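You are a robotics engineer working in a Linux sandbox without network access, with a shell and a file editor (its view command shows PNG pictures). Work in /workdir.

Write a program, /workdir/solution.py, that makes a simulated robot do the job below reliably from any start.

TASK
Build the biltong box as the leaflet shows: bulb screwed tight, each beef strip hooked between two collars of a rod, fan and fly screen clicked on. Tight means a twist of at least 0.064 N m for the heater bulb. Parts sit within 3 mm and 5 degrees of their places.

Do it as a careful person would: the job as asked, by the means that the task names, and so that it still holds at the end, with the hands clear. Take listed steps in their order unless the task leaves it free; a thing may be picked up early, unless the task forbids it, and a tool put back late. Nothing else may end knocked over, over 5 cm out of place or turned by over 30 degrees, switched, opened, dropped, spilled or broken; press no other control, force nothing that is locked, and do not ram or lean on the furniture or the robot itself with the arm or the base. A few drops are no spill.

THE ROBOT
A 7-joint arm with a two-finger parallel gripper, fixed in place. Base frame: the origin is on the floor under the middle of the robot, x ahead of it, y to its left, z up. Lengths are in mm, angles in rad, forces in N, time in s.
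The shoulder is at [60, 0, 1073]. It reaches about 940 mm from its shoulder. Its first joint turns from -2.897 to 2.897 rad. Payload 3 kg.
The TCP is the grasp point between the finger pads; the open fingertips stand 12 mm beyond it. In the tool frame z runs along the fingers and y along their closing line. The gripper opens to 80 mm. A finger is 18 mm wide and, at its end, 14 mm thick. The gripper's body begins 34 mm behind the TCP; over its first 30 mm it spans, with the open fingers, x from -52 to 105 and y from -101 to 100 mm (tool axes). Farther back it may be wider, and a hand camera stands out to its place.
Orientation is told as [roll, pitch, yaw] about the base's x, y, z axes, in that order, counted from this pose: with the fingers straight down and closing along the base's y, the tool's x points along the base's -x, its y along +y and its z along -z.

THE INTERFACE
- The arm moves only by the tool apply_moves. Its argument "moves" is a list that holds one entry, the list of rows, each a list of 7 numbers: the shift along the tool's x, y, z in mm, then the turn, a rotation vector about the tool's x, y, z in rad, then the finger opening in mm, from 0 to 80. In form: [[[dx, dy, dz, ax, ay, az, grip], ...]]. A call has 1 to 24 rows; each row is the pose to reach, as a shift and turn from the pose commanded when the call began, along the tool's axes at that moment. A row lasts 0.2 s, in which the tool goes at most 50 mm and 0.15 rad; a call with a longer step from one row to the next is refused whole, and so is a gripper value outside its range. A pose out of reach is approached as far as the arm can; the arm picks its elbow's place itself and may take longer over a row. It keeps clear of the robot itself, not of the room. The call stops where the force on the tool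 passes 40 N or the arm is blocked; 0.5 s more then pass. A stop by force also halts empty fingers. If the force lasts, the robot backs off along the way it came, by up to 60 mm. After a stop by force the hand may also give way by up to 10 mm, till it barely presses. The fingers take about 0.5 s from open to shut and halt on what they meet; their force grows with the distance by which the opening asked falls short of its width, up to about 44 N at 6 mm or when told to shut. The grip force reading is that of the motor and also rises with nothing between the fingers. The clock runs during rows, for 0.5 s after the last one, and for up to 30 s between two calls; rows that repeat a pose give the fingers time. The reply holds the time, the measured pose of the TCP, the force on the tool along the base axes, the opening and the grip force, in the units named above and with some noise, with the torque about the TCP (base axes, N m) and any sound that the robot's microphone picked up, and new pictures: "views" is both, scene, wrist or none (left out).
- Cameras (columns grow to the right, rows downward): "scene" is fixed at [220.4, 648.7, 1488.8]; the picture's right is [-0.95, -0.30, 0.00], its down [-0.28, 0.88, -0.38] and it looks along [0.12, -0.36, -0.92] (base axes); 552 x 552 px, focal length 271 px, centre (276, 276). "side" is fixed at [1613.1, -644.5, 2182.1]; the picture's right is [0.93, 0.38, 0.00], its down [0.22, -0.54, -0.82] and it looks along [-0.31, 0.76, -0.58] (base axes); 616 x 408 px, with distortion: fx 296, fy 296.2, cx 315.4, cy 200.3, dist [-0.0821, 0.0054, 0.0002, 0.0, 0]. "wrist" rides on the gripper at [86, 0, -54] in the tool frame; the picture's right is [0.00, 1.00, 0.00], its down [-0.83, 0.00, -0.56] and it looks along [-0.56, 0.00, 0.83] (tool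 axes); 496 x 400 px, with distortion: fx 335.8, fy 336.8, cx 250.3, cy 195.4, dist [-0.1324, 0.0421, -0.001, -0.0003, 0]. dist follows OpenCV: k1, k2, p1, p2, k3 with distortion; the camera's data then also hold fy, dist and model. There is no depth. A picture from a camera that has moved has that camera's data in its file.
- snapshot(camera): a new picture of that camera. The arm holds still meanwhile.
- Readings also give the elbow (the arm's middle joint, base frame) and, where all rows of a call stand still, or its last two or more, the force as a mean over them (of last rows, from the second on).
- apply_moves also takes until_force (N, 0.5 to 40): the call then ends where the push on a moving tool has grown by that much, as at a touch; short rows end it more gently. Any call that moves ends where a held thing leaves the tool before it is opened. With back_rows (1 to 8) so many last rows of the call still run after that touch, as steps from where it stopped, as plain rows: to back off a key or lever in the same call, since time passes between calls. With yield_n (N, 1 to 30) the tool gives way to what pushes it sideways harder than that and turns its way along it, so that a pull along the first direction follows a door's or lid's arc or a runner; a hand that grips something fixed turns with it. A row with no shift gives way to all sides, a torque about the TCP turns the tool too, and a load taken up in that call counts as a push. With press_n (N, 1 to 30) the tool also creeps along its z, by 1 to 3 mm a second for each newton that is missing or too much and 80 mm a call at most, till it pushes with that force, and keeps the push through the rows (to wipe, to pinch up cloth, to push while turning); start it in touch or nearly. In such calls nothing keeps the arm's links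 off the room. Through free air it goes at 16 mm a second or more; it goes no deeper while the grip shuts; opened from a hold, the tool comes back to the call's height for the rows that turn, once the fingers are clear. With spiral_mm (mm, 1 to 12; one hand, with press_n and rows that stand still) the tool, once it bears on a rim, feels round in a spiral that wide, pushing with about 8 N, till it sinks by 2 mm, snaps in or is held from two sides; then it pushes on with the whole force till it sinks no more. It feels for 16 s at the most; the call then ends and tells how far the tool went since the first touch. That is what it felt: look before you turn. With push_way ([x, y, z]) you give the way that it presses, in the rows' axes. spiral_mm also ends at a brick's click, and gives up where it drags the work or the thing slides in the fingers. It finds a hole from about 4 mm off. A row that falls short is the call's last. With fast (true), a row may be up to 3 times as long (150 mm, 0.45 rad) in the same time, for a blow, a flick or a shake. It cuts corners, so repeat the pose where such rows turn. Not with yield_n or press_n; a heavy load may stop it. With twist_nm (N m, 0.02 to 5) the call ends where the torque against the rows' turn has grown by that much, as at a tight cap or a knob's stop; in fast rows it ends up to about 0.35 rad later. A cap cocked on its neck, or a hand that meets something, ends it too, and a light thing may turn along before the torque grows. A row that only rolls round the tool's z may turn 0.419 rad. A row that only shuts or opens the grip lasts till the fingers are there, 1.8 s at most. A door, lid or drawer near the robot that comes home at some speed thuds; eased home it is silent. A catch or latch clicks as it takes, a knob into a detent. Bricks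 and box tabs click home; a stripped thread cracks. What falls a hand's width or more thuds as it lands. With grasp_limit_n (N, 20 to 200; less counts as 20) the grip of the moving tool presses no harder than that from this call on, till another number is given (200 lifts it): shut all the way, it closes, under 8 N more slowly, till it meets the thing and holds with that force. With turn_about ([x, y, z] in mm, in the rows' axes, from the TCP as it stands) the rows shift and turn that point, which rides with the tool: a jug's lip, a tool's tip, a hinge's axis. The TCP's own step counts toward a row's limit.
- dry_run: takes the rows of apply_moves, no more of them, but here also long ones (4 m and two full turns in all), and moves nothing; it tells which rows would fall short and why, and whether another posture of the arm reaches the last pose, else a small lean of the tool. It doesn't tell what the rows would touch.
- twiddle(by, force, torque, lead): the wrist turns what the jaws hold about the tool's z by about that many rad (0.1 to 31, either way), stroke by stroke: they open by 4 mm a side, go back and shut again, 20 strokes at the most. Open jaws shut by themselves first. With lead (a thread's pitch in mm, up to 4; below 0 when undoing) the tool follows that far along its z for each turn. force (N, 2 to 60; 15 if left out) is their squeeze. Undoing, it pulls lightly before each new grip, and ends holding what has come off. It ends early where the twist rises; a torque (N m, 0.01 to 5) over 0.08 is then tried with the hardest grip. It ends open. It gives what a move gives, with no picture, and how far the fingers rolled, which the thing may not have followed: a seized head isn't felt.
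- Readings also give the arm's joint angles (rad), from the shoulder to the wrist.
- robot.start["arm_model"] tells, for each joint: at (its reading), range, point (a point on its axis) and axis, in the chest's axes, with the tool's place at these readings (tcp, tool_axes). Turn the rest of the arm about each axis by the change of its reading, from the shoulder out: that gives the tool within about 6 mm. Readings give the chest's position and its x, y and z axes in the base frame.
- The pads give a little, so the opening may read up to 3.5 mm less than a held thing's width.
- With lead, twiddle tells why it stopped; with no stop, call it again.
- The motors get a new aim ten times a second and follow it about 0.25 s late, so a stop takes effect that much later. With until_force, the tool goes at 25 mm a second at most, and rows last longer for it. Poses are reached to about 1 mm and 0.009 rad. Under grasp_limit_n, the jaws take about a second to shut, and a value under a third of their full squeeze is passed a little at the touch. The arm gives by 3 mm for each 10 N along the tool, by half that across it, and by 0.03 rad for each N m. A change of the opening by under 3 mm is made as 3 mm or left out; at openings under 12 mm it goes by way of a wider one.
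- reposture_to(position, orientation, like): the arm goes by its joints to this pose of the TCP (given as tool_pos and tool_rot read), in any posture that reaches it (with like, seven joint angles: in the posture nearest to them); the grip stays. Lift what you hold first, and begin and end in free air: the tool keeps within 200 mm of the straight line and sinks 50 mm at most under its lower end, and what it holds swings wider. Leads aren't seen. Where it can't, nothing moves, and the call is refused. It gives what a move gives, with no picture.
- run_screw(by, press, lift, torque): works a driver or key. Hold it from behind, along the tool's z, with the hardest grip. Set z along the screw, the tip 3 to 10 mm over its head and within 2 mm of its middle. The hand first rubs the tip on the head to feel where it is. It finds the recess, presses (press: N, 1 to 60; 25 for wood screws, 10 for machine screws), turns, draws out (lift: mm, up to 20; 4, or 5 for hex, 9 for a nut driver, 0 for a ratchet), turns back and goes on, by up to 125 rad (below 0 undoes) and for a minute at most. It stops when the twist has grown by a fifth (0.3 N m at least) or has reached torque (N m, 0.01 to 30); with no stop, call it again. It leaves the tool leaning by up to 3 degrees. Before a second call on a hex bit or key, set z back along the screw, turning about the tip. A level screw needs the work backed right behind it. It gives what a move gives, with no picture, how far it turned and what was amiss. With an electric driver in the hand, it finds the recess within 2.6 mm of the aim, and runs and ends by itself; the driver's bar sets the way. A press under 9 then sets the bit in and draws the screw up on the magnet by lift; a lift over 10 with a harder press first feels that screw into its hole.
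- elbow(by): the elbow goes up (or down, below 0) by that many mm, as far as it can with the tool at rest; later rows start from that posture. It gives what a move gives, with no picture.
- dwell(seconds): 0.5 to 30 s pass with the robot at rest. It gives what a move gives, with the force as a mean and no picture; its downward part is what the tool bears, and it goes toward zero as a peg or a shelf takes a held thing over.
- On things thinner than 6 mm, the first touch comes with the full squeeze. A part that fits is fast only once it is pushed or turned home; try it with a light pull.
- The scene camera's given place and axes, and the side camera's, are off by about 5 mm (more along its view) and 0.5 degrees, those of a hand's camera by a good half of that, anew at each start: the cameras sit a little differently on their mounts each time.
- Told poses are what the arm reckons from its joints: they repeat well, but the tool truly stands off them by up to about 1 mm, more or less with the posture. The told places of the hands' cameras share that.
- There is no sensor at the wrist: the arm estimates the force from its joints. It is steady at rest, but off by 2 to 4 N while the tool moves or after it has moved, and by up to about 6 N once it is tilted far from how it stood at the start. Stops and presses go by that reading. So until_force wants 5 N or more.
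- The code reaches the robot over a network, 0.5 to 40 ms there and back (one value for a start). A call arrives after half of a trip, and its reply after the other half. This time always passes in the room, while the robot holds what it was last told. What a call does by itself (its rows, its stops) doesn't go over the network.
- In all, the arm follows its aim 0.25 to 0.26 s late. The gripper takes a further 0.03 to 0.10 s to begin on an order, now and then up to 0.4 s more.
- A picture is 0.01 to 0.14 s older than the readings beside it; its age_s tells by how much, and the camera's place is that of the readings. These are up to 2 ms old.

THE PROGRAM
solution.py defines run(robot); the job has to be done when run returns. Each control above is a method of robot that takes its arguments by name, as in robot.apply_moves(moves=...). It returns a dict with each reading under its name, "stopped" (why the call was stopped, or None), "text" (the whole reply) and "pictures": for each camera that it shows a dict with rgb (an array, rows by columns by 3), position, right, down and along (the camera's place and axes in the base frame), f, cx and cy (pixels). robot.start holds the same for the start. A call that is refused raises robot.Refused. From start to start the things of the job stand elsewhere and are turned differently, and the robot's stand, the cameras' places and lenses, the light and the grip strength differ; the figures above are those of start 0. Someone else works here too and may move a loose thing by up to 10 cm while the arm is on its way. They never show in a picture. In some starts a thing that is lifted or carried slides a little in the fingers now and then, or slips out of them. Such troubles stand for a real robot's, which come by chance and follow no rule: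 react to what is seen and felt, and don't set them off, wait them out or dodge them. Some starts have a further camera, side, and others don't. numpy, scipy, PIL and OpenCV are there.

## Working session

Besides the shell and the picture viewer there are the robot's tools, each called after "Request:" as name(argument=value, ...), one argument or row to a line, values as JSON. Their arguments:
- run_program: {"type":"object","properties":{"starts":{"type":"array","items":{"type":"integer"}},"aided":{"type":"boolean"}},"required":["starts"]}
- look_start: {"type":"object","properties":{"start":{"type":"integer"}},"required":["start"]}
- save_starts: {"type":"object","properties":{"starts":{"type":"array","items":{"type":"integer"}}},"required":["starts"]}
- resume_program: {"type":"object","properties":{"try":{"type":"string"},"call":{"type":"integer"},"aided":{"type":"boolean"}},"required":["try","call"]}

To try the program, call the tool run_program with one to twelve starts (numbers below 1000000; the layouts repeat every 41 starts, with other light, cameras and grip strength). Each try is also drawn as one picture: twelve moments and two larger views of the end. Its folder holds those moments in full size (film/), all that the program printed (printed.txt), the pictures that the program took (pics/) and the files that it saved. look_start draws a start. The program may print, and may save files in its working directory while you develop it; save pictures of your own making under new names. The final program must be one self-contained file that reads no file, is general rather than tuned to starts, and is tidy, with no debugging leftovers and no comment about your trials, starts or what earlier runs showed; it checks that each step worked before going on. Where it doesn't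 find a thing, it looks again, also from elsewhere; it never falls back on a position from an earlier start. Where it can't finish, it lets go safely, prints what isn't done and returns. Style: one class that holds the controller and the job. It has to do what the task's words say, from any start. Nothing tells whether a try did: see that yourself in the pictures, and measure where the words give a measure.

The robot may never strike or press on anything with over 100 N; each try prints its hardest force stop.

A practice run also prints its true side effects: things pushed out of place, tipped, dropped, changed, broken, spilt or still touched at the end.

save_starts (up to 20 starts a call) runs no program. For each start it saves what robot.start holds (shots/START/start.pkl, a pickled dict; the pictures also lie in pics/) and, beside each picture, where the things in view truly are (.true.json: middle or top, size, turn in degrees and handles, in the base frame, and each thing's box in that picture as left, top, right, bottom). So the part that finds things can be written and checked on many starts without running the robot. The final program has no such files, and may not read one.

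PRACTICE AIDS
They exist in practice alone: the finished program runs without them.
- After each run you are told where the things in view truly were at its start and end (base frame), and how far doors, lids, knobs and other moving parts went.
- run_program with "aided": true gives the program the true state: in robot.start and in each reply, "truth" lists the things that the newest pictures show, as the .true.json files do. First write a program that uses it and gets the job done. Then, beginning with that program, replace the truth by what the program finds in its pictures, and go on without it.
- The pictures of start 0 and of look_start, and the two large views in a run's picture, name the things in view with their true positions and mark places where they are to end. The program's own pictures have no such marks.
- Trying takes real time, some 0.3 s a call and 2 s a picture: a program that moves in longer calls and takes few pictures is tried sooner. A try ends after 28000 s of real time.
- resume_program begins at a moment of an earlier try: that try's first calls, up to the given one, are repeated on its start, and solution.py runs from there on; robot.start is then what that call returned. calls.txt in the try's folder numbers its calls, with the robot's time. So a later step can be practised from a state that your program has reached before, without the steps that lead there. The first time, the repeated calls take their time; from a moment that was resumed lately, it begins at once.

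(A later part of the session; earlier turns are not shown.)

```bash
cd /workdir && cat src/00_head.py src/10_geom.py src/20_models.py
```

```text
"""Builds the biltong box as its leaflet shows.

Every thing is found by matching a model of its edges to pictures of the wrist camera, which is
calibrated on the box frame first. Lengths are in mm, angles in rad; poses are 4 x 4 matrices.
"""
import contextlib
import itertools
import re
from functools import partial

import cv2
import numpy as np
from scipy import ndimage
from scipy.spatial.transform import Rotation

X, Y, Z = np.eye(3)
DEG = np.pi / 180
FINGERS_DOWN = np.diag([-1.0, 1.0, -1.0])

# The hand camera in the tool frame; the rows are the picture's right, down and along.
CAMERA_AT = np.array([86.5, 0.0, -54.0])
CAMERA_AXES = np.array([[0.0, 1.0, 0.0], [-0.8271, 0.0, -0.5621], [-0.5621, 0.0, 0.8271]])

# The arm: TCP to the wrist along the tool and across it, and the wrist's least and greatest distance from the shoulder.
WRIST_BACK, WRIST_ASIDE, FOLDED, STRETCH = 207.0, 88.0, 212.0, 714.0
# The variances with which it reaches a place and an orientation.
SCATTER = np.diag(np.repeat([0.5, 0.005], 3) ** 2)

# Weights of red, green and blue in which a thing stands out from what lies round it.
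BRIGHT, WHITE, WOOD = (0.3, 0.6, 0.1), (0.0, 0.3, 0.7), (0.7, 0.6, -0.3)
TEAL, SLATE = (-1.0, 0.7, 0.3), (-0.5, 0.0, 1.5)

ROD_HEIGHT = 17.6


class Trouble(Exception):
    """A step did not work out."""


def unit(v):
    return v / np.maximum(np.linalg.norm(v, axis=-1, keepdims=True), 1e-9)


def wrap(angle, period=2 * np.pi):
    return (angle + period / 2) % period - period / 2


def pose(at=(0, 0, 0), turn=(0, 0, 0)):
    """The pose with this place and this rotation vector or matrix."""
    result = np.eye(4)
    result[:3, :3] = turn if np.ndim(turn) == 2 else cv2.Rodrigues(np.array(turn, float))[0]
    result[:3, 3] = at
    return result


def shift(x=0.0, y=0.0, z=0.0):
    return pose((x, y, z))


def spin(axis, angle, about=(0, 0, 0)):
    """A turn about the line through a point."""
    return pose(about) @ pose(turn=np.multiply(axis, angle)) @ pose(np.negative(about))


def hand(at, yaw=0.0):
    """The tool pose with the fingers straight down; the camera looks along yaw."""
    return pose(at, Z * yaw) @ pose(turn=FINGERS_DOWN)


def inverse(p):
    return np.linalg.inv(p)


def carry(p, points):
    return np.asarray(points, float) @ p[:3, :3].T + p[:3, 3]


def rotvec(p):
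    return Rotation.from_matrix(p[:3, :3]).as_rotvec()


def yaw_of(p):
    return np.arctan2(p[1, 0], p[0, 0])


def apart(a, b):
    """The level distance between two poses."""
    return np.linalg.norm(a[:2, 3] - b[:2, 3])


def between(a, b, share):
    step = inverse(a) @ b
    return a @ pose(step[:3, 3] * share, rotvec(step) * share)


def edge(a, b, out, face, sign=0, rim=False, step=5.0, radius=0.0):
    """Samples of a straight edge of a face: place, outward direction, face normal, radius, sign, rim.

    The sign is 1 where the face is brighter than what lies beyond the edge and -1 where it is darker.
    A rim counts only where it is the thing's outline.
    """
    a, b = np.array(a, float), np.array(b, float)
    count = max(2, int(round(np.linalg.norm(b - a) / step)))
    places = a + np.outer((np.arange(count) + 0.5) / count, b - a)
    return np.c_[places, np.tile(np.r_[out, face, radius, sign, rim], (count, 1))]


def block(low, high, sign=0, step=5.0):
    """The outline of a box."""
    middle, half = np.add(low, high) / 2, np.subtract(high, low) / 2
    edges = []
    for (face, out, along), s, t in itertools.product(itertools.permutations((X, Y, Z)), (1, -1), (1, -1)):
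        centre = middle + half * (s * face + t * out)
        edges.append(edge(centre - half * along, centre + half * along, t * out, s * face, sign, True, step))
    return np.vstack(edges)


def ring(centre, radius, sign=0, hole=False, rim=False, face=Z, step=2.5):
    """The outer edge of a disc, or the edge of a hole."""
    count = max(10, int(2 * np.pi * radius / step))
    angles = np.arange(count) * 2 * np.pi / count
    out = np.outer(np.cos(angles), Y) + np.outer(np.sin(angles), np.cross(face, Y))
    return np.c_[np.add(centre, radius * out), -out if hole else out,
                 np.tile(np.r_[face, 0.0, sign, rim], (count, 1))]


def barrel(a, b, radius, sign=0, step=3.0):
    """The two sides that a cylinder shows from wherever it is seen."""
    axis = unit(np.subtract(b, a))
    return np.vstack([edge(a, b, axis, 0 * Z, sign, False, step, side * radius) for side in (1, -1)])


def cylinder(a, b, radius, sign=0):
    """The outline of a cylinder along x or z."""
    axis = unit(np.subtract(b, a))
    ends = np.vstack([ring(b, radius, sign, rim=True, face=axis), ring(a, radius, sign, rim=True, face=-axis)])
    return np.vstack([barrel(a, b, radius, sign), ends, ends[:, [0, 1, 2, 6, 7, 8, 3, 4, 5, 9, 10, 11]]])


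def moved(p, samples):
    turn = p[:3, :3].T
    return np.c_[carry(p, samples[:, :3]), samples[:, 3:6] @ turn, samples[:, 6:9] @ turn, samples[:, 9:]]


def mirrored(*edges, axes=(0, 1)):
    samples = np.vstack(edges)
    for axis in axes:
        samples = np.vstack([samples, moved(np.diag(1.0 - 2 * np.eye(4)[axis]), samples)])
    return samples


def plan_view(samples):
    """The samples of known sign that outline a thing from above."""
    samples = samples.copy()
    lying = (samples[:, 9] != 0) & (samples[:, 5] == 0)
    samples[lying, 3:6] = np.cross(samples[lying, 3:6], Z) * np.sign(samples[lying, 9:10])
    samples[lying, :3] += samples[lying, 3:6] * np.abs(samples[lying, 9:10])
    return samples[(lying | (samples[:, 8] > 0.999)) & (samples[:, 10] != 0)]


def model(*edges, colour=BRIGHT, period=np.pi, solids=()):
    """A thing's edges, those to search by, the turn after which it looks the same, and the boxes that hide edges."""
    edges = np.vstack(edges)
    return dict(edges=edges, key=plan_view(edges), colour=np.array(colour, np.float32), period=period,
                solids=np.array(solids, float).reshape(-1, 2, 3))



def only(samples, test):
    return samples[test(*samples[:, :3].T)]


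def frame_model():
    post = [only(block((88, 58, 24), (110, 80, 224), 1, 8),
                 lambda x, y, z: (z > 25) & ((z < 223) | (x > 109) | (y > 79)))]
    for s in (1, -1):
        x, y = 99 + 2.4 * s, 69 + 2.4 * s
        post += [edge((x, 58, 34), (x, 58, 224), -s * X, -Y, 1, step=12),
                 edge((88, y, 34), (88, y, 224), -s * Y, -X, 1, step=12),
                 edge((x, 59, 224), (x, 64, 224), -s * X, Z, 1, step=2),
                 edge((89, y, 224), (94, y, 224), -s * Y, Z, 1, step=2)]
    base = only(block((-110, -80, 4), (110, 80, 24), 1), lambda x, y, z: (z < 24) | (abs(x) < 87) | (abs(y) < 57))
    posts = [np.sort([(88 * s, 58 * t, 0), (110 * s, 80 * t, 224)], axis=0) for s in (1, -1) for t in (1, -1)]
    return model(mirrored(*post), base, ring((0, 0, 40), 13.2, 1, rim=True), ring((0, 0, 40), 7, 1, hole=True),
                 solids=posts)


def bulb_model():
    lower = ring((0, 0, 27.2), 12.5, 1, rim=True, face=-Z)
    return model(barrel((0, 0, 30), (0, 0, 44), 13.1, 1), ring((0, 0, 46.9), 12.4, 1, rim=True), lower,
                 lower[:, [0, 1, 2, 6, 7, 8, 3, 4, 5, 9, 10, 11]], colour=WHITE, period=0)


def plate_model():
    holes = mirrored(ring((68, 40, 3), 3.7, 1, hole=True))
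    return model(block((-83, -53, 0), (83, 53, 3), 1), holes, colour=WHITE,
                 solids=[(-3.3, -21, 3), (3.3, 21, 19)])


def rod_model():
    def part(start, end, radius, sign):
        return (barrel if sign > 0 else cylinder)((start, 0, ROD_HEIGHT), (end, 0, ROD_HEIGHT), radius, sign)

    return model(mirrored(part(0, 15, 5.85, 1), part(17, 31, 3.9, 1), part(38, 47, 3.9, 1), part(54, 101, 3.9, 1),
                          part(33, 35.7, 6.7, -1), part(49, 51.7, 6.7, -1), part(103.5, 111, 6.7, -1), axes=(0,)))


def lid_model():
    return model(block((-110, -80, 8), (110, 80, 18), 1), ring((0, 0, 28), 28.3, -1, rim=True),
                 ring((0, 0, 18), 28.3, -1), solids=[(-18, -18, 18), (18, 18, 28)])


def hook_model():
    profile = np.array([(0, y, z) for y, z in ((-8.6, 127), (-8.6, 121.3), (-5.6, 121.3), (-5.6, 125.7), (0, 129.7),
                                               (5.6, 125.7), (5.6, 110), (-1.5, 102), (-1.5, 97), (1.5, 97),
                                               (1.5, 99.5), (8.8, 108.5), (8.8, 127))])
    sides = []
    for (a, b), face in itertools.product(zip(profile, profile[1:]), (X, -X)):
        out = unit(np.cross(b - a, X))
        sides += [edge(a + 3 * face, b + 3 * face, out, face, 1, True, 1.5),
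                  edge(a + 3 * face, b + 3 * face, face, out, 1, True, 1.5)]
    return model(block((-3, -7, 132.7), (3, 7, 148), 1, 2), *sides, colour=WHITE, period=2 * np.pi,
                 solids=[(-3, -7, 130), (3, 7, 148), (-3, 5.6, 108), (3, 8.8, 130)])


def strip_model():
    """A hook with its beef strip."""
    hook = hook_model()
    meat = only(block((-11, -3.5, 29), (11, 3.5, 104), -1, 2), lambda x, y, z: (abs(z - 66) < 30) | (z < 30) & (abs(x) < 7))
    return dict(hook, edges=np.vstack([hook["edges"], meat]))


def top_face(low, high, sign=1, step=5.0):
    edges = block(low, high, sign, step)
    edges[:, 11] = 0
    return edges[edges[:, 8] == 1]


def stand_model():
    upright, base = ((113, -11.7, 11), (122, 11.7, 132.7)), ((-122, -39.7, 0), (122, 39.7, 11))
    end = [only(block(*upright, 0, 4), lambda x, y, z: (z > 40) & (z < 132)), top_face(*upright, step=2),
           only(top_face(*base, step=2), lambda x, y, z: (x == 122) & (abs(y) > 12))]
    return model(only(top_face(*base, step=9), lambda x, y, z: abs(x) < 122), mirrored(*end, axes=(0,)),
                 barrel((-110, 0, 125), (110, 0, 125), 4, 0, 16), colour=WOOD,
                 solids=[upright, ((-122, -11.7, 11), (-113, 11.7, 132.7))])


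def panel_model(kind):
    if kind == "end":
        teeth = [block((start, -2, 211), (end, 2, 212), 1, 3) for start, end in ((7, 29), (43, 64.5))]
        sides = [edge((x, y, 176), (x, y, 207), way * X, y / 2 * Y, 0, True, 4)
                 for x, way in ((4.5, -1), (31.5, 1), (40.5, -1)) for y in (2, -2)]
        outline = only(block((-64.5, -2, 12), (64.5, 2, 212)), lambda x, y, z: (z > 50) & (z < 211))
        return model(mirrored(only(np.vstack(teeth), lambda x, y, z: z == 212), *sides, axes=(0,)), outline)
    outline = only(block((-94.5, -2, 12), (94.5, 2, 212), 1), lambda x, y, z: (z > 20) & ((z < 205) | (abs(x) < 89)))
    return model(outline, colour=WHITE)


def rack_model(panels):
    """The rack with these panels in it."""
    bars = [((-50, y + start, 10), (50, y + end, 41)) for y in (-60, -20, 20, 60) for start, end in ((-12, -2.6), (2.6, 12))]
    key = np.vstack([top_face((-75, -85, 0), (75, 85, 10.4)), *(top_face(*bar) for bar in bars)])
    edges, solids = [key], bars
    for kind, slot, _ in panels:
        edges.append(moved(shift(y=slot) @ spin(X, 0.014), panel_model(kind)["edges"]))
        if kind != "clear":
            solids.append(carry(shift(y=slot), BULK[kind][0]) - [0 * Z, 36 * Z * (kind == "end")])
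            key = only(key, lambda x, y, z: (y < slot + 50 * (z < 12)) | (z > 50))
        if kind == "white":
            sides = [edge((94.5, slot - 2, z), (94.5, slot - 1, z), X, Z, 1, step=0.2) for z in (110, 145, 180, 205)]
            key = np.vstack([key, mirrored(*sides, edge((0, slot, 212), (90, slot, 212), Y, Z, 1), axes=(0,))])
    return dict(model(*edges, period=2 * np.pi, solids=solids), key=key)


def rack_bulk(panels):
    boxes = [((-75, -85, 0), (75, 85, 12)), ((-50, -72, 0), (50, 72, 41))]
    return boxes + [carry(shift(y=slot), BULK[kind][0]) + [-6 * Y, 6 * Y] for kind, slot, _ in panels]


SHAPES = dict(
    frame=frame_model(), bulb=bulb_model(), plate=plate_model(), rod=rod_model(), lid=lid_model(),
    hook=hook_model(), strip=strip_model(), stand=stand_model(), end=panel_model("end"), white=panel_model("white"),
    clear=panel_model("clear"),
    fan=model(cylinder(0 * Z, 29.5 * Z, 24.1, 1), ring(29.5 * Z, 20.9, 1, hole=True), colour=SLATE, period=0),
    screen=model(cylinder(0 * Z, 13 * Z, 27.2, 1), colour=TEAL, period=0))

# The share of a thing's edges that must be seen for it to count as found.
ENOUGH = dict(frame=0.5, bulb=0.75, plate=0.65, rod=0.65, lid=0.6, hook=0.6, stand=0.45, end=0.55, white=0.55,
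              clear=0.4, fan=0.6, screen=0.68, rack=0.35, strip=0.36)

# The steps by which the edges of a thing nearly repeat.
PITCHES = dict(rod=16 * X, rack=40 * Y)

# The share that must be seen once it is built in.
SEATED = dict(bulb=0.6, plate=0.55, end=0.4, white=0.45, clear=0.4, rod=0.5, hook=0.35, lid=0.45, fan=0.5, screen=0.5)

# The room that things take up, as boxes (low corner, high corner) in their own frames.
BULK = dict(
    frame=[((-110, -83, 0), (110, 80, 24)), *SHAPES["frame"]["solids"]],
    stand=[((-122, -40, 0), (122, 40, 12)), ((-122, -4, 121), (122, 4, 129)), *SHAPES["stand"]["solids"],
           ((-106, -10, 28), (106, 10, 148))],
    cradle=[((-111, -50, 0), (111, 50, 25))], holder=[((-22, -22, 0), (22, 22, 17))],
    bulb=[((-13, -13, 0), (13, 13, 48))], plate=[((-83, -53, 0), (83, 53, 3)), ((-4, -21, 0), (4, 21, 19))],
    lid=[((-110, -80, 0), (110, 80, 18)), ((-28, -28, 0), (28, 28, 28))],
    fan=[((-24, -24, 0), (24, 24, 30))], screen=[((-27, -27, 0), (27, 27, 13))],
    end=[((-64.5, -2, 12), (64.5, 2, 212))], white=[((-94.5, -2, 12), (94.5, 2, 212))],
    clear=[((-94.5, -2, 12), (94.5, 2, 212))], rod=[((-111, -7, 11), (111, 7, 24))],
    **dict.fromkeys(("hook", "strip"), [((-3, -10, 100), (3, 10, 148)), ((-13, -6, 28), (13, 6, 105))]))

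# The things that the camera sees well enough in the fingers to tell whether they have slid.
WATCHED = ("bulb", "plate", "rod", "hook", "lid", "fan", "screen")


def skin(low, high, step=14.0):
    """Points all over the surface of a box."""
    axes = [np.linspace(a, b, int((b - a) / step) + 2) for a, b in zip(low, high)]
    grid = np.stack(np.meshgrid(*axes), axis=-1).reshape(-1, 3)
    return grid[np.any((grid == low) | (grid == high), axis=1)]


# The hand without its fingers in the tool frame, and the wrist's housing with its axis along z.
HAND = np.vstack([skin((-20, -102, -64), (20, 102, -34)), skin((-32, -102, -126), (32, 102, -64)),
                  skin((-53, -35, -160), (-32, 35, -58)), skin((32, -46, -160), (46, 46, -90)),
                  skin((46, -46, -100), (108, 46, -44)), skin((46, -30, -160), (90, 30, -100))])
HOUSING = np.vstack([ring(along * Z, 50 if along < 120 else 38, step=14)[:, :3] for along in range(-56, 131, 15)])

# The height from which a thing is let down to its seat, where that is far.
ENTRIES = dict(end=205, white=205, clear=205, hook=130)
HOLDERS = dict(bulb="holder", rod="cradle", hook="stand", end="rack", white="rack", clear="rack")

# Each panel's kind, its slot in the rack and its side of the frame; where the rods and the strips go.
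PANELS = [("end", -60, pose((99, 0, 12), Z * np.pi / 2)), ("end", -20, pose((-99, 0, 12), Z * np.pi / 2)),
          ("white", 60, shift(0, 69, 12)), ("clear", 20, shift(0, -69, 12))]
NEAR_SLOT = -60
ROD_SEATS = [shift(0, y, 191.7 - ROD_HEIGHT) for y in (36, 0, -36)]
STRIP_SEATS = [pose((x, y, 66.6), Z * np.pi) for y in (36, 0, -36) for x in (42.3, -42.3)]
PLATE_SEAT = shift(z=74.5)
VENT_HEIGHTS = dict(fan=18.0, screen=38.0)
BULB_SEATS = [pose(27.7 * Z, Z * side * np.pi / 2) for side in (1, -1)]

# The way by which a hook comes off its bar, in its own frame.
UNHOOK = [shift(z=11.5), shift(y=15, z=11.5), shift(y=15, z=30)]


def either_way(seat):
    return [seat, seat @ spin(Z, np.pi)]


def round_grasps(height, most_lean=24):
    return [(0.6 * abs(lean), hand((height + 0.08 * abs(lean)) * Z, yaw * DEG) @ spin(Y, lean * DEG))
            for yaw in range(0, 360, 20) for lean in range(-most_lean, most_lean + 1, 8)]


def panel_grasps(kind):
    """Grasps along a panel's top edge, upright or leaning along it, with their costs; the best is deep and in the middle."""
    offsets = (0, 18, 52) if kind == "end" else (0, 35, 66, 82)
    spots = [(0, 194), *((offset, 203) for offset in offsets)]
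    return [(0.25 * offset + 0.5 * lean + 0.4 * (height - 194),
             pose((side * offset, 0, height), Y * side * lean * DEG) @ hand(0 * Z, yaw))
            for (offset, height), lean, side, yaw in itertools.product(spots, range(0, 49, 8), (1, -1), (0, np.pi))
            if (side > 0 or offset or lean) and (lean <= 32 or offset == offsets[-1])]


def strip_grasps(heights, leans):
    """Grasps across a fallen strip at these heights, the hand leaning from its top by these angles."""
    return [(0.2 * abs(lean) + 10 * (side % 2 == 0),
             pose(height * Z, Z * side * np.pi / 2) @ spin(Y, lean * DEG) @ hand((aside, 0, 4), yaw))
            for height, lean, side, yaw, aside in itertools.product(heights, leans, range(4), (0, np.pi), (0, 4))]


TAB_GRASPS = strip_grasps([141], range(0, 65, 8))

GRASPS = dict(
    strip=strip_grasps([42, 66, 90], range(60, 136, 15)),
    bulb=round_grasps(47), lid=round_grasps(31.5, 0), fan=round_grasps(25), screen=round_grasps(14),
    end=panel_grasps("end"), white=panel_grasps("white"), clear=panel_grasps("clear"),
    plate=[(0.4 * abs(lean) + 0.3 * abs(offset), hand((0, offset, 17.5 + 0.08 * abs(lean)), yaw) @ spin(Y, lean * DEG))
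           for offset in (0, 10, -10) for lean in range(-32, 33, 8) for yaw in (np.pi / 2, -np.pi / 2)],
    rod=[(0.3 * abs(roll) + 0.2 * abs(offset) + 0.6 * abs(lean),
          pose((offset, 0, ROD_HEIGHT), X * roll * DEG) @ hand(5 * Z, yaw) @ spin(Y, lean * DEG))
         for offset, lean, roll, yaw in itertools.product((0, 42, -42), range(-24, 25, 12), range(-24, 25, 6), (0, np.pi))
         if roll ** 2 + lean ** 2 < 750],
    hook=[(0.6 * abs(lean), hand((147 + 0.06 * abs(lean)) * Z, yaw) @ spin(Y, lean * DEG))
          for yaw in (0, np.pi) for lean in range(-24, 25, 8)])

# The opening with which the fingers come to a thing, and the thing's least and greatest width.
JAWS = dict(bulb=(44, 26, 26), plate=(22, 8, 8), end=(18, 6, 4), white=(18, 6, 4), clear=(18, 6, 4),
            rod=(20, 7.8, 13.4), hook=(24, 6, 14), strip=(36, 6, 28), lid=(72, 56.6, 56.6), fan=(66, 48.2, 48.2), screen=(72, 53.6, 53.6))

# The squeeze for things that the hardest grip would spoil.
SQUEEZES = dict(bulb=20, hook=25, strip=20)

# The strain at a thing's seat beyond which it is rather put down and taken anew.
REGRASP = 22.0
```

```bash
cd /workdir && cat src/30_arm.py
```

```text
class BiltongBox:
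    """The controller and the job."""

    def __init__(self, robot):
        self.robot = robot
        self.reply = robot.start
        self.grip = 80.0
        self.resync()
        arm, chest = robot.start["arm_model"], np.array(robot.start["chest position"])
        self.joint_zero, self.joint_range = np.array(arm["at"]), np.array(arm["range"])
        self.joint_points, self.joint_axes = arm["point"] + chest, unit(np.array(arm["axis"]))
        self.tool_zero = pose(arm["tcp"] + chest, np.transpose(arm["tool_axes"]))
        self.shoulder = self.joint_points[1]
        self.table = 740.0
        self.camera_fix = np.zeros(6)
        self.ceiling = 250.0
        self.place, self.shapes, self.bulk = {}, dict(SHAPES), dict(BULK)
        self.panels = list(PANELS)
        self.stock_rack(self.panels)
        self.load, self.held = None, np.eye(4)
        self.origin = self.goal = None
        self.spare_rods, self.home = [], {}
        self.pegs = [shift(x=37 * k - 92.5) for k in range(len(STRIP_SEATS))]
        self.snaps = 0

    # ------------------------------------------------------------------ the arm

    @property
    def tool(self):
        turn = Rotation.from_euler("xyz", self.reply["tool_rot"]).as_matrix()
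        return pose(self.reply["tool_pos"], turn @ FINGERS_DOWN)

    @property
    def force(self):
        return np.array(self.reply["contact_force"])

    def azimuth(self, point):
        return np.arctan2(*(point[:3] - self.shoulder)[1::-1])

    def stretch(self, tools):
        """How far the wrist is from the shoulder at these tool poses."""
        tools = np.asarray(tools)
        along = tools[..., :3, 2]
        wrist = tools[..., :3, 3] - WRIST_BACK * along - self.shoulder
        height = np.sum(wrist * along, axis=-1)
        return np.hypot(height, np.sqrt(np.sum(wrist ** 2, axis=-1) - height ** 2) - WRIST_ASIDE)

    def twist(self, tool):
        """The hand's turn from the arm's plane, and its lean as a rotation vector."""
        axis = np.cross(-Z, tool[:3, 2])
        lean = unit(axis) * np.arctan2(np.linalg.norm(axis), -tool[2, 2])
        upright = pose(turn=-lean) @ tool @ pose(turn=FINGERS_DOWN)
        return wrap(yaw_of(upright) - self.azimuth(tool[:3, 3]) - 45 * DEG) + 45 * DEG, lean

    def links(self, joints):
        """A point on each joint's axis, the axes and the tool's pose at these joint angles."""
        chain, points, axes = np.eye(4), [], []
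        for point, axis, angle in zip(self.joint_points, self.joint_axes, joints - self.joint_zero):
            points.append(carry(chain, point))
            axes.append(chain[:3, :3] @ axis)
            chain = chain @ spin(axis, angle, point)
        return np.array(points), np.array(axes), chain @ self.tool_zero

    def joints_for(self, tool, joints=None):
        """Joint angles that reach a pose, near the given ones or else with the elbow up; or None."""
        if joints is None:
            joints = [self.azimuth(tool[:3, 3]), 0.3, 0.0, 1.6, 0.0, 1.2, -self.twist(tool)[0]]
        low, high = self.joint_range[:, 0] + 0.12, self.joint_range[:, 1] - 0.12
        low[3] = 0.55
        for _ in range(60):
            points, axes, now = self.links(np.array(joints))
            miss = np.r_[tool[:3, 3] - now[:3, 3], 200 * rotvec(tool @ inverse(now))]
            if np.linalg.norm(miss) < 0.5:
                return np.array(joints)
            slope = np.c_[np.cross(axes, now[:3, 3] - points), 200 * axes].T
            change = slope.T @ np.linalg.solve(slope @ slope.T + 50 * np.eye(6), miss)
            joints = np.clip(joints + change * min(1.0, 0.3 / np.abs(change).max()), low, high)
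        return None

    def reaches(self, *tools):
        return all(FOLDED <= self.stretch(t) <= STRETCH and abs(self.azimuth(t[:3, 3])) < 100 * DEG
                   and self.joints_for(t) is not None for t in tools)

    def line(self, start, end, step=45.0, turn=0.13):
        way = inverse(start) @ end
        count = int(max(np.linalg.norm(way[:3, 3]) / step, np.linalg.norm(rotvec(way)) / turn)) + 1
        return [between(start, end, (i + 1) / count) for i in range(count)]

    def resync(self):
        """Takes the measured pose for the commanded one."""
        self.aim, self.doubt = self.tool, 4 * SCATTER

    def track(self, aim):
        """Follows the commanded pose, which the arm does not tell, with a Kalman filter on the measured one."""
        lever = np.eye(6)
        lever[:3, 3:] = np.cross(np.eye(3), (aim - self.aim)[:3, 3]).T
        self.aim, self.doubt = aim, lever @ self.doubt @ lever.T + SCATTER * np.repeat([0.1, 0.005], 3)
        if np.linalg.norm(self.force) < 5 and not self.reply["stopped"]:
            gain = self.doubt @ np.linalg.inv(self.doubt + SCATTER)
            change = gain @ np.r_[(self.tool - aim)[:3, 3], rotvec(self.tool @ inverse(aim))]
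            self.aim = pose(change[:3]) @ spin(change[3:], 1.0, aim[:3, 3]) @ aim
            self.doubt = self.doubt - gain @ self.doubt

    def move(self, *tools, step=45.0, **options):
        """Goes in straight lines through these poses. False if the arm stopped before the last."""
        path = [self.aim]
        for tool in tools:
            path += self.line(path[-1], tool, step)
        for first in range(1, len(path), 21):
            batch = [self.aim] + self.line(self.aim, path[first], 49.0, 0.145) + path[first + 1:first + 21]
            steps = [inverse(self.aim) @ tool for tool in batch[1:]]
            rows = [[*map(float, np.r_[s[:3, 3], rotvec(s)]), float(self.grip)] for s in steps]
            self.reply = self.robot.apply_moves(moves=[rows], **options)
            self.note_reply()
            self.snaps += bool(re.search(r"heard:.*(snap|click)", self.reply["text"]))
            if self.load and ("left the tool" in (self.reply["stopped"] or "")
                              or self.reply["opening"] < JAWS[self.load][1] - 4):
                self.resync()
                raise Trouble(f"the {self.unload()} slipped out of the fingers")
            touch = re.search(r"row (\d+): the force on the tool changed", self.reply["stopped"] or "")
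            if touch:
                start, end = batch[int(touch[1]) - 1:int(touch[1]) + 1]
                way = (end - start)[:3, 3]
                self.track(between(start, end, np.clip((self.tool - start)[:3, 3] @ way / (way @ way + 1e-6), -1, 2)))
                return False
            miss = inverse(self.tool) @ batch[-1]
            give = 6 + 0.4 * np.linalg.norm(self.force)
            if self.reply["stopped"] or np.linalg.norm(miss[:3, 3]) > give or np.linalg.norm(rotvec(miss)) > 0.1:
                self.resync()
                return False
            self.track(batch[-1])
        return True

    def go(self, *tools, **options):
        if not self.move(*tools, **options):
            raise Trouble(f"the arm was held up: {self.reply['stopped'] or 'it fell short'}")

    def feel(self, tool, force=10.0, step=10.0):
        """Goes slowly to a pose. False if it touched something on the way."""
        return self.move(tool, step=step, until_force=force)

    def jaws(self, opening, **options):
        """Opens or shuts the fingers and tells the opening reached."""
        self.grip = opening
        self.move(self.aim, self.aim, **options)
        return self.reply["opening"]

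    def arc(self, start, end):
        """Poses from one to the other round the robot's stand, the hand turning as its joint allows."""
        ends = []
        for tool in (start, end):
            twist, lean = self.twist(tool)
            ends.append(np.r_[np.linalg.norm(tool[:2, 3] - self.shoulder[:2]), self.azimuth(tool[:3, 3]),
                              tool[2, 3], twist, lean])
        way = ends[1] - ends[0]
        length = np.linalg.norm([way[0], way[1] * max(ends[0][0], ends[1][0]), way[2]])
        count = int(max(length / 45, (abs(way[1] + way[3]) + np.linalg.norm(way[4:])) / 0.13)) + 1
        path = []
        for share in (np.arange(count) + 1) / count:
            radius, azimuth, height, twist, *lean = ends[0] + way * share
            at = [*(self.shoulder[:2] + radius * np.array([np.cos(azimuth), np.sin(azimuth)])), height]
            path.append(pose(at, lean) @ hand(0 * Z, azimuth + twist))
        return path

    def within_reach(self, tool):
        """The pose, moved toward the robot or away from it as far as the arm needs."""
        inward = unit((self.shoulder - tool[:3, 3]) * [1, 1, 0])
        for _ in range(200):
            stretch = self.stretch(tool)
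            if FOLDED <= stretch <= STRETCH:
                break
            tool = pose(2 * inward * np.sign(stretch - FOLDED)) @ tool
        return tool

    def raised(self, tool):
        """The pose, lifted till the hand and its load are above everything on the table."""
        points = [HAND[::5], [(0, -54, 12), (0, 54, 12)]]
        points += [carry(self.held, skin(*box, 500)) for box in self.bulk.get(self.load, [])]
        lowest = carry(tool, np.vstack(points))[:, 2].min()
        return self.within_reach(shift(z=max(0.0, self.table + self.ceiling - lowest)) @ tool)

    def right_elbow(self):
        """Brings the elbow back over the line from shoulder to wrist if it has swung aside."""
        wrist = self.links(np.array(self.reply["joint angles"]))[0][5]
        if abs((self.reply["elbow"] - self.shoulder) @ unit(np.cross(Z, wrist - self.shoulder))) > 25:
            azimuth = self.azimuth(wrist)
            self.travel(hand(self.polar(azimuth, 600, 400), azimuth))
            self.trace("ELBOW", self.reply["joint angles"])
            with contextlib.suppress(self.robot.Refused):
                self.reply = self.robot.reposture_to(position=self.reply["tool_pos"], orientation=self.reply["tool_rot"],
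                                                     like=self.joints_for(self.aim).tolist())
            self.resync()

    def travel(self, tool):
        """Rises till it is clear of everything, crosses over and comes down."""
        up, over = self.raised(self.aim), self.raised(tool)
        path = self.line(self.aim, up) + [self.raised(p) for p in self.arc(up, over)] + self.line(over, tool)
        self.go(*map(self.within_reach, path[:-1]), tool)
```

```bash
cd /workdir && cat src/40_eye.py src/45_room.py
```

```text
    # ------------------------------------------------------------------ the camera

    def picture(self):
        """Takes a picture with the hand camera; the fingers and what they hold are masked out."""
        self.move(self.aim, self.aim)
        view = self.view_of(self.robot.snapshot(camera="wrist")["pictures"]["wrist"], self.reply["opening"])
        if self.load in WATCHED:
            self.measure_load(view)
        for low, high in self.bulk.get(self.load, []):
            self.blind(view, carry(view["tool"] @ self.held, skin(np.subtract(low, 1.5), np.add(high, 1.5), 25)))
        return view

    def measure_load(self, view):
        """Notes how the held thing has slid in the fingers, if the picture clearly shows that it has."""
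        shape = dict(self.shapes[self.load], edges=self.shapes[self.load]["edges"] * (np.arange(12) != 10))

        def match(held, free, reach):
            return self.fit(shape, view["tool"] @ held, [view], free, reach, pivot=inverse(held))

        kept = match(self.held, (0.3, 0.5, 0.3, 0, 0.006, 0), 3)[1]
        where, share = max((match(self.held @ shift(z=-drop), (1.5, 0.5, 1.5, 0, 0.05, 0), 6) for drop in range(-2, 15, 2)),
                           key=lambda pair: pair[1])
        self.trace("held", self.load, kept, share, *(inverse(view["tool"]) @ where - self.held)[[2, 0], 3])
        if share > max(0.45, kept + 0.15):
            self.held = inverse(view["tool"]) @ where

    def view_of(self, shot, opening):
        left, _, right = np.linalg.svd(np.array([shot["right"], shot["down"], shot["along"]]).T)
        view = dict(rgb=shot["rgb"].astype(np.float32), told=pose(shot["position"], left @ right),
                    focal=np.array([shot["f"], shot.get("fy", shot["f"])]),
                    centre=np.array([shot["cx"], shot["cy"]]), dist=np.array(shot.get("dist", np.zeros(5))))
        view["tool"] = view["told"] @ inverse(pose(CAMERA_AT, CAMERA_AXES.T))
        view["free"] = np.ones(view["rgb"].shape[:2], np.uint8)
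        for side in (1, -1):
            corners = [(x, side * (opening / 2 + y), z) for x in (-13, 13)
                       for y, z in ((-3, 15), (17, 15), (-3, -16), (34, -16))]
            self.blind(view, carry(view["tool"], corners))
        return view

    def blind(self, view, corners):
        """Marks what a convex body with these corners hides in a picture."""
        pixels = self.project(view, corners, np.zeros(6), everywhere=True)
        cv2.fillConvexPoly(view["free"], cv2.convexHull(np.clip(pixels, -3000, 3000).astype(np.int32)), 0)

    def eye(self, view, fix=None):
        fix = self.camera_fix if fix is None else fix
        return view["told"] @ pose(fix[:3], fix[3:] / 300)

    def project(self, view, points, fix=None, everywhere=False):
        """The pixels of these points; those far outside the picture come out as NaN."""
        local = carry(inverse(self.eye(view, fix)), points)
        flat = local[..., :2] / np.maximum(local[..., 2:], 1.0)
        square = np.sum(flat ** 2, axis=-1, keepdims=True)
        if not everywhere:
            flat = np.where(square < 1.4, flat, np.nan)
        k1, k2, p1, p2 = view["dist"][:4]
        square = np.minimum(square, 1.4)
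        x, y = flat[..., :1], flat[..., 1:]
        skew = np.concatenate([2 * p1 * x * y + p2 * (square + 2 * x * x),
                               2 * p2 * x * y + p1 * (square + 2 * y * y)], axis=-1)
        return (flat * (1 + k1 * square + k2 * square ** 2) + skew) * view["focal"] + view["centre"]

    def sample(self, image, pixels, mode=cv2.INTER_LINEAR):
        grid = np.nan_to_num(pixels, nan=-9.0).astype(np.float32)
        flat = grid if grid.ndim == 3 else grid.reshape(1, -1, 2)
        values = cv2.remap(image, flat, None, mode, borderMode=cv2.BORDER_CONSTANT, borderValue=0)
        return values.reshape(grid.shape[:-1] + image.shape[2:])

    def viewpoint(self, target, distance, heading, slope):
        """A reachable tool pose from which the camera looks at a point, down by about that slope."""
        level = np.array([np.cos(heading), np.sin(heading), 0.0])
        at = target - distance * (np.cos(slope) * level - np.sin(slope) * Z)
        radial = unit((target - self.shoulder) * [1, 1, 0])
        sense = -1.0 if np.linalg.norm(target[:2] - self.shoulder[:2]) > 480 else 1.0
        past = spin(X, -20 * DEG * (self.load == "plate"))
        for _ in range(40):
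            along = unit(target - at)
            down = unit(np.cross(along, np.cross(Z, level)))
            tool = pose(at, np.c_[np.cross(down, along), down, along]) @ past @ inverse(pose(CAMERA_AT, CAMERA_AXES.T))
            if self.raised(tool)[2, 3] > tool[2, 3]:
                at = at + 10 * Z
            elif self.reaches(tool):
                return tool
            else:
                at = at + 12 * sense * radial
        return None

    def look(self, target, distance, heading, slope=60 * DEG):
        """A list with one picture of a point, or an empty one if no such view can be reached."""
        tool = self.viewpoint(np.array(target, float), distance, heading, slope)
        if tool is None:
            return []
        self.travel(tool)
        return [self.picture()]

    # ------------------------------------------------------------------ matching models to pictures

    def visible_edges(self, shape, where, view):
        """The model's samples that a picture shows: places and outward steps in its frame, and signs."""
        edges = shape["edges"]
        eye = carry(inverse(where), self.eye(view)[:3, 3])
        points, out, faces, radius, signs = edges[:, :3], edges[:, 3:6], edges[:, 6:9], edges[:, 9:10], edges[:, 10]
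        sight = unit(eye - points)
        aside = unit(np.cross(out, sight))
        along = np.where(radius != 0, out, np.cross(faces, out))
        out = np.where(radius != 0, aside * np.sign(radius), out)
        points = points + aside * radius
        seen = (radius[:, 0] != 0) | (np.sum(faces * sight, axis=1) > 0.08)
        seen &= (edges[:, 11] == 0) | (np.sum(out * sight, axis=1) < 0.02)
        seen &= np.abs(np.sum(along * sight, axis=1)) < 0.97
        with np.errstate(divide="ignore", invalid="ignore"):
            for low, high in shape["solids"]:
                near, far = (low + 0.3 - points) / sight, (high - 0.3 - points) / sight
                enter, leave = np.minimum(near, far).max(axis=1), np.maximum(near, far).min(axis=1)
                seen &= ~((enter < leave) & (leave > 0))
        pixels = self.project(view, carry(where, points))
        size = np.array(view["free"].shape[::-1])
        seen &= np.all((pixels > 4) & (pixels < size - 5), axis=1)
        seen &= self.sample(view["free"], pixels, cv2.INTER_NEAREST) > 0
        return points[seen], out[seen], along[seen], signs[seen]

    def match_edges(self, shape, where, view, reach):
        """For each visible sample the nearest clear edge in the picture, within reach pixels."""
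        points, out, along, signs = self.visible_edges(shape, where, view)
        if len(points) == 0:
            return None
        pixels, ahead, beyond = (self.project(view, carry(where, points + d)) for d in (0, 0.1 * along, 0.1 * out))
        tangent = unit(ahead - pixels)
        normal = tangent[:, ::-1] * [1, -1]
        normal *= np.sign(np.sum(normal * (beyond - pixels), axis=1, keepdims=True))
        offsets = np.arange(-np.ceil(reach) - 1.5, np.ceil(reach) + 1.6, 0.5)
        line = pixels[:, None] + offsets[:, None] * normal[:, None]
        profile = sum(self.sample(view["rgb"], line + s * tangent[:, None], cv2.INTER_CUBIC) for s in (-1, 0, 1)) / 3
        level = (profile[:, :-3] + profile[:, 3:]).mean(axis=2) / 2
        drop = (profile[:, :-3] + profile[:, 1:-2] - profile[:, 2:-1] - profile[:, 3:]) / 2
        offsets = offsets[:-3] + 0.75
        strength = np.where(signs[:, None] == 0, np.sqrt(np.mean(drop ** 2, axis=2)),
                            signs[:, None] * (drop @ shape["colour"]))
        before, peak, after = strength[:, :-2], strength[:, 1:-1], strength[:, 2:]
        contrast = peak / (level[:, 1:-1] + 40)
        worth = np.where((peak >= before) & (peak > after) & (contrast > 0.045), np.sqrt(np.abs(contrast)), 0)
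        worth = worth * np.exp(-0.5 * (offsets[1:-1] / reach) ** 2)
        rows, best = np.arange(len(points)), worth.argmax(axis=1)
        before, peak, after = before[rows, best], peak[rows, best], after[rows, best]
        offset = offsets[1:-1][best] + 0.25 * (before - after) / np.minimum(before - 2 * peak + after, -1e-6)
        weight = np.where(worth[rows, best] > 0, np.minimum(contrast[rows, best] / 0.2, 1.0), 0.0)
        offset = np.where(weight > 0, offset, 0.0)
        scale = view["focal"][0] / np.linalg.norm(carry(where, points) - view["told"][:3, 3], axis=1)
        return dict(view=view, points=points, normal=normal, weight=weight, slack=np.maximum(0.9, 0.7 * scale),
                    goal=np.sum(pixels * normal, axis=1) + offset)

    def fit(self, shape, where, views, free=(30, 30, 0.5, 0, 0, 0.5), reach=6.0, calibrate=False, pivot=np.eye(4)):
        """Moves a model onto its edges in the pictures.

        free tells how far it may be expected to shift along and turn about the axes of the pivot,
        a frame of its own.
        Returns its pose and the share of its visible edges that were found.
        """
        spread = np.r_[free, np.array([2.0, 2.0, 3.0, 2.0, 2.0, 2.0]) * calibrate]
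        active = np.flatnonzero(spread)
        state = np.zeros(12)

        def posed(s):
            return where @ pivot @ pose(s[:3], s[3:6]) @ inverse(pivot)

        def misses(s, matches):
            p, fix = posed(s), self.camera_fix + s[6:]
            return np.nan_to_num(np.concatenate([
                np.sum(self.project(m["view"], carry(p, m["points"]), fix) * m["normal"], axis=1) - m["goal"]
                for m in matches]), nan=99.0)

        for width in np.r_[np.geomspace(reach, 1.5, 5), 1.5]:
            matches = [m for m in (self.match_edges(shape, posed(state), view, width) for view in views) if m]
            if not matches:
                return where, 0.0
            trust = np.concatenate([m["weight"] for m in matches])
            for _ in range(2):
                miss = misses(state, matches)
                slope = np.array([(misses(state + 1e-3 * spread * np.eye(12)[i], matches) - miss) / 1e-3
                                  for i in active]).T
                weight = trust / (1 + (miss / (0.35 * width)) ** 2) ** 2
                prior = np.r_[state[:6], self.camera_fix][active] / spread[active]
                state[active] -= spread[active] * np.linalg.solve(
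                    slope.T * weight @ slope + np.eye(len(active)), slope.T @ (weight * miss) + prior)
                self.camera_fix = self.camera_fix + state[6:]
                state[6:] = 0
        found = (np.abs(misses(state, matches)) < np.concatenate([m["slack"] for m in matches])) & (trust > 0)
        return posed(state), found.sum() / max(len(found), min(120, 0.2 * len(shape["edges"])))

    def candidates(self, shape, views, centre, radius, cell):
        """The poses round a point, and at its height, at which the model's key edges match best."""
        edges = shape["key"]
        border = int(np.abs(np.hypot(edges[:, 0], edges[:, 1])).max() / cell) + 2
        size = 2 * int(radius / cell) + 1
        axis = (np.arange(size + 2 * border) - size // 2 - border) * cell
        floor = np.stack(np.meshgrid(axis + centre[0], axis + centre[1], [centre[2]]), axis=-1)[:, :, 0]
        layers = []
        for height in np.unique(edges[:, 2]):
            field, cover = np.zeros(floor.shape[:2] + (2,), np.float32), np.zeros(floor.shape[:2], np.float32)
            for view in views:
                pixels = self.project(view, floor + height * Z)
                seen = cv2.erode(self.sample(view["free"], pixels, cv2.INTER_NEAREST), np.ones((5, 5), np.uint8))
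                flat = cv2.GaussianBlur(self.sample(view["rgb"] @ shape["colour"], pixels), (0, 0), 0.6)
                rise = np.dstack([cv2.Sobel(flat, cv2.CV_32F, 1, 0), cv2.Sobel(flat, cv2.CV_32F, 0, 1)])
                field += rise * (seen / (np.linalg.norm(rise, axis=2) + 60))[..., None]
                cover += seen
            field = cv2.GaussianBlur(field / (cover + 0.3)[..., None], (0, 0), 0.7)
            layer = edges[edges[:, 2] == height]
            layers.append((field[..., 0].copy(), field[..., 1].copy(), layer[::len(edges) // 150 + 1]))
        best, best_yaw = np.full((size, size), -np.inf, np.float32), np.zeros((size, size))
        for angle in np.arange(0, shape["period"] + 1e-6, 1.5 / border):
            turn, score = pose(turn=Z * angle), np.zeros((size, size), np.float32)
            for rise_x, rise_y, layer in layers:
                cells = np.round(carry(turn, layer[:, :3])[:, :2] / cell).astype(int) + border
                for (i, j), (u, v, _) in zip(cells, -layer[:, 10:11] * carry(turn, layer[:, 3:6])):
                    score = cv2.scaleAdd(rise_x[j:j + size, i:i + size], u, score)
                    score = cv2.scaleAdd(rise_y[j:j + size, i:i + size], v, score)
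            best_yaw[score > best] = angle
            best = np.maximum(best, score)
        found = []
        for _ in range(8):
            j, i = np.unravel_index(best.argmax(), best.shape)
            found.append(pose(floor[j + border, i + border], Z * best_yaw[j, i]))
            cv2.circle(best, (int(i), int(j)), 5, -1e9, -1)
        return found


    # ------------------------------------------------------------------ keeping clear

    def gap(self, points, without=()):
        """How near these points come to the things on the table, up to 30 mm."""
        least, points = 30.0, points[points[:, 2] < self.table + self.ceiling + 10]
        for name in self.place.keys() - set(without):
            boxes, local = np.array(self.bulk[name]), (points - self.place[name][:3, 3]) @ self.place[name][:3, :3]
            for axis in range(3):
                low, high = boxes[:, 0, axis].min() - 30, boxes[:, 1, axis].max() + 30
                local = local[(local[:, axis] > low) & (local[:, axis] < high)]
            if len(local):
                beyond = np.maximum(boxes[:, :1] - local, local - boxes[:, 1:])
                gaps = np.linalg.norm(np.maximum(beyond, 0), axis=2) + np.minimum(beyond.max(axis=2), 0)
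                least = min(least, gaps.min())
        return least

    def clearance(self, tool, opening, without=()):
        """How far the hand and the wrist stay from other things at a pose."""
        fingers = [(x, side * (opening / 2 + y), z) for x in (-9.5, 9.5) for side in (1, -1)
                   for y, z in ((0, 12), (14, 12), (15, 0), (16, -10), (20, -17), (24, -24), (28, -30))]
        body = carry(tool, HAND)
        room = min(self.gap(body), body[:, 2].min() - self.table, self.gap(carry(tool, fingers), without))
        if room < 0 or carry(tool, -WRIST_BACK * Z)[2] - 160 * np.hypot(*tool[:2, 2]) > self.table + 310:
            return room
        joints = self.joints_for(tool)
        if joints is None:
            return -np.inf
        points, axes, _ = self.links(joints)
        housing = carry(pose(points[5], np.c_[axes[4], np.cross(axes[5], axes[4]), axes[5]]), HOUSING)
        outer = housing[::3][(housing[::3] - points[5]) @ axes[5] > 40]
        return min(room, self.gap(np.vstack([housing, outer - 40 * axes[4], outer - 80 * axes[4]])) - 5)

    def strain(self, tool, opening, without=(), rise=0.0):
        """How cramped and twisted the arm is at a pose; inf where it won't do or can't rise from there."""
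        stretches = self.stretch([tool + shift(z=height) - np.eye(4) for height in (0, rise, 50, 100, 150, 200)])
        if stretches[:2].max() > STRETCH or stretches.min() < FOLDED:
            return np.inf
        twist = self.twist(tool)[0]
        room = self.clearance(tool, opening, without) if -2.25 < twist < 3.82 else 0.0
        if room <= 1:
            return np.inf
        return max(0.0, 20 - room) ** 2 / 12 + 1.5 * abs(twist) + 12 * (not -1.9 < twist < 3.4)

    def cheapest(self, options, strain):
        """Of the (cost, pose) options the one with the least sum of cost and strain, and that sum."""
        least, best = np.inf, None
        for cost, option in sorted(options, key=lambda pair: pair[0]):
            if cost < least and cost + (extra := strain(option)) < least:
                least, best = cost + extra, option
        return least, best

    def best_grasp(self, name, where, grasps, opening, without=()):
        return self.cheapest(grasps, lambda g: self.strain(where @ g, opening, (name, HOLDERS.get(name), *without), 33))

    def best_seat(self, name, seats, grasp, opening):
        frame = self.place["frame"]
        return self.cheapest([(0.0, seat) for seat in seats],
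                             lambda seat: self.strain(frame @ seat @ grasp, opening, (), ENTRIES.get(name, 0)))

    def seated(self, name, seats, opening):
        """A thing's grasps with the strain at its seat added to their costs; held off its middle, it could tip there."""
        return [(cost + 0.02 * grasp[0, 3] ** 2 + self.best_seat(name, seats, grasp, opening)[0], grasp)
                for cost, grasp in GRASPS[name]]

    def choose(self, name, where, grasps, opening, without=()):
        cost, grasp = self.best_grasp(name, where, grasps, opening, without)
        if grasp is None:
            raise Trouble(f"there is no room to take hold of the {name}")
        self.trace("chose", name, cost, grasp)
        return grasp

    def footprint(self, name, *poses):
        """Points on the foot of a thing at these poses."""
        foot = np.vstack([skin(low, np.minimum(high, [np.inf, np.inf, 30])) for low, high in self.bulk[name]])
        return np.vstack([carry(where, foot) for where in poses])

    def span(self, name, where):
        """How near to the robot and how far from it the foot of a thing is at a pose."""
        corners = carry(where, skin(*self.bulk[name][0], 40))
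        distances = np.linalg.norm(corners[:, :2] - self.shoulder[:2], axis=1)
        return distances.min(), distances.max()

    def among_things(self, point):
        """Whether a point lies within the ring of things, where there surely is table."""
        ring_of_things = cv2.convexHull(np.float32([where[:2, 3] for where in self.place.values()]))
        return cv2.pointPolygonTest(ring_of_things, tuple(map(float, point[:2])), True) > -25

    def plan_shove(self, name, trouble, through=(), turns=range(-24, 25, 4)):
        """The least trouble that a thing gives near its first place, and its pose for that; None if it may stay."""
        start, foot, without = self.place[name], self.footprint(name, np.eye(4)), (name, "rod", *through)
        if name not in self.home or apart(self.home[name], start) > 55:
            self.home[name] = start
        margin = min(4.0, self.gap(carry(start, foot), without)) - 0.1

        limit = max(690.0, self.span(name, self.home[name])[1] + 15)

        def cost(goal):
            self.place[name] = goal
            way = (carry(between(start, goal, share), foot) for share in (1.0, 0.6, 0.3))
            if goal is not start and (self.span(name, goal)[1] > limit
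                                      or any(self.gap(points, without) < margin for points in way)):
                return np.inf
            return trouble(goal)

        options, steps = [(0.0, start)], np.linspace(-42, 42, 9 if name in ("frame", "rack") else 5)
        for x, y, turn in itertools.product([0.0] if name == "cradle" else steps, steps, turns):
            goal = self.home[name] @ pose((x, y, 0), Z * turn * DEG)
            if np.hypot(x, y) <= 42:
                options.append((12 + 0.3 * apart(goal, start) + 0.4 * abs(yaw_of(inverse(start) @ goal)) / DEG, goal))
        least, best = self.cheapest(options, cost)
        self.place[name] = start
        self.trace("shove", name, least, None if best is None else inverse(start) @ best)
        return least, None if best is start else best

    def drag(self, name, goal):
        """Slides a holder to a pose by the part of it that is in the fingers."""
        handle = inverse(self.place[name]) @ self.aim
        try:
            self.move(*(where @ handle for where in self.line(self.place[name], goal, 4.0, 0.02)), until_force=25)
        finally:
            self.st("shoved")
            self.place[name] = self.aim @ inverse(handle)

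    def shove(self, name, goal, part, where):
        """Slides a thing over the table to a pose, by a part that is where."""
        start, opening = self.place[name], JAWS[part][0]
        self.place[name] = goal
        grasps = [(cost + self.strain(goal @ inverse(start) @ where @ grasp, opening, (name,)), grasp)
                  for cost, grasp in GRASPS[part]]
        self.place[name] = start
        handle = where @ self.choose(part, where, grasps, opening, (name,))
        self.grip = opening
        self.travel(self.hover(handle, 135 if name == "frame" else 33))
        if self.feel(handle, 12):
            self.jaws(0, grasp_limit_n=SQUEEZES.get(part, 200))
            self.drag(name, goal)
            self.jaws(opening)
        self.go(self.within_reach(self.aim @ shift(z=-45)), step=15)
```

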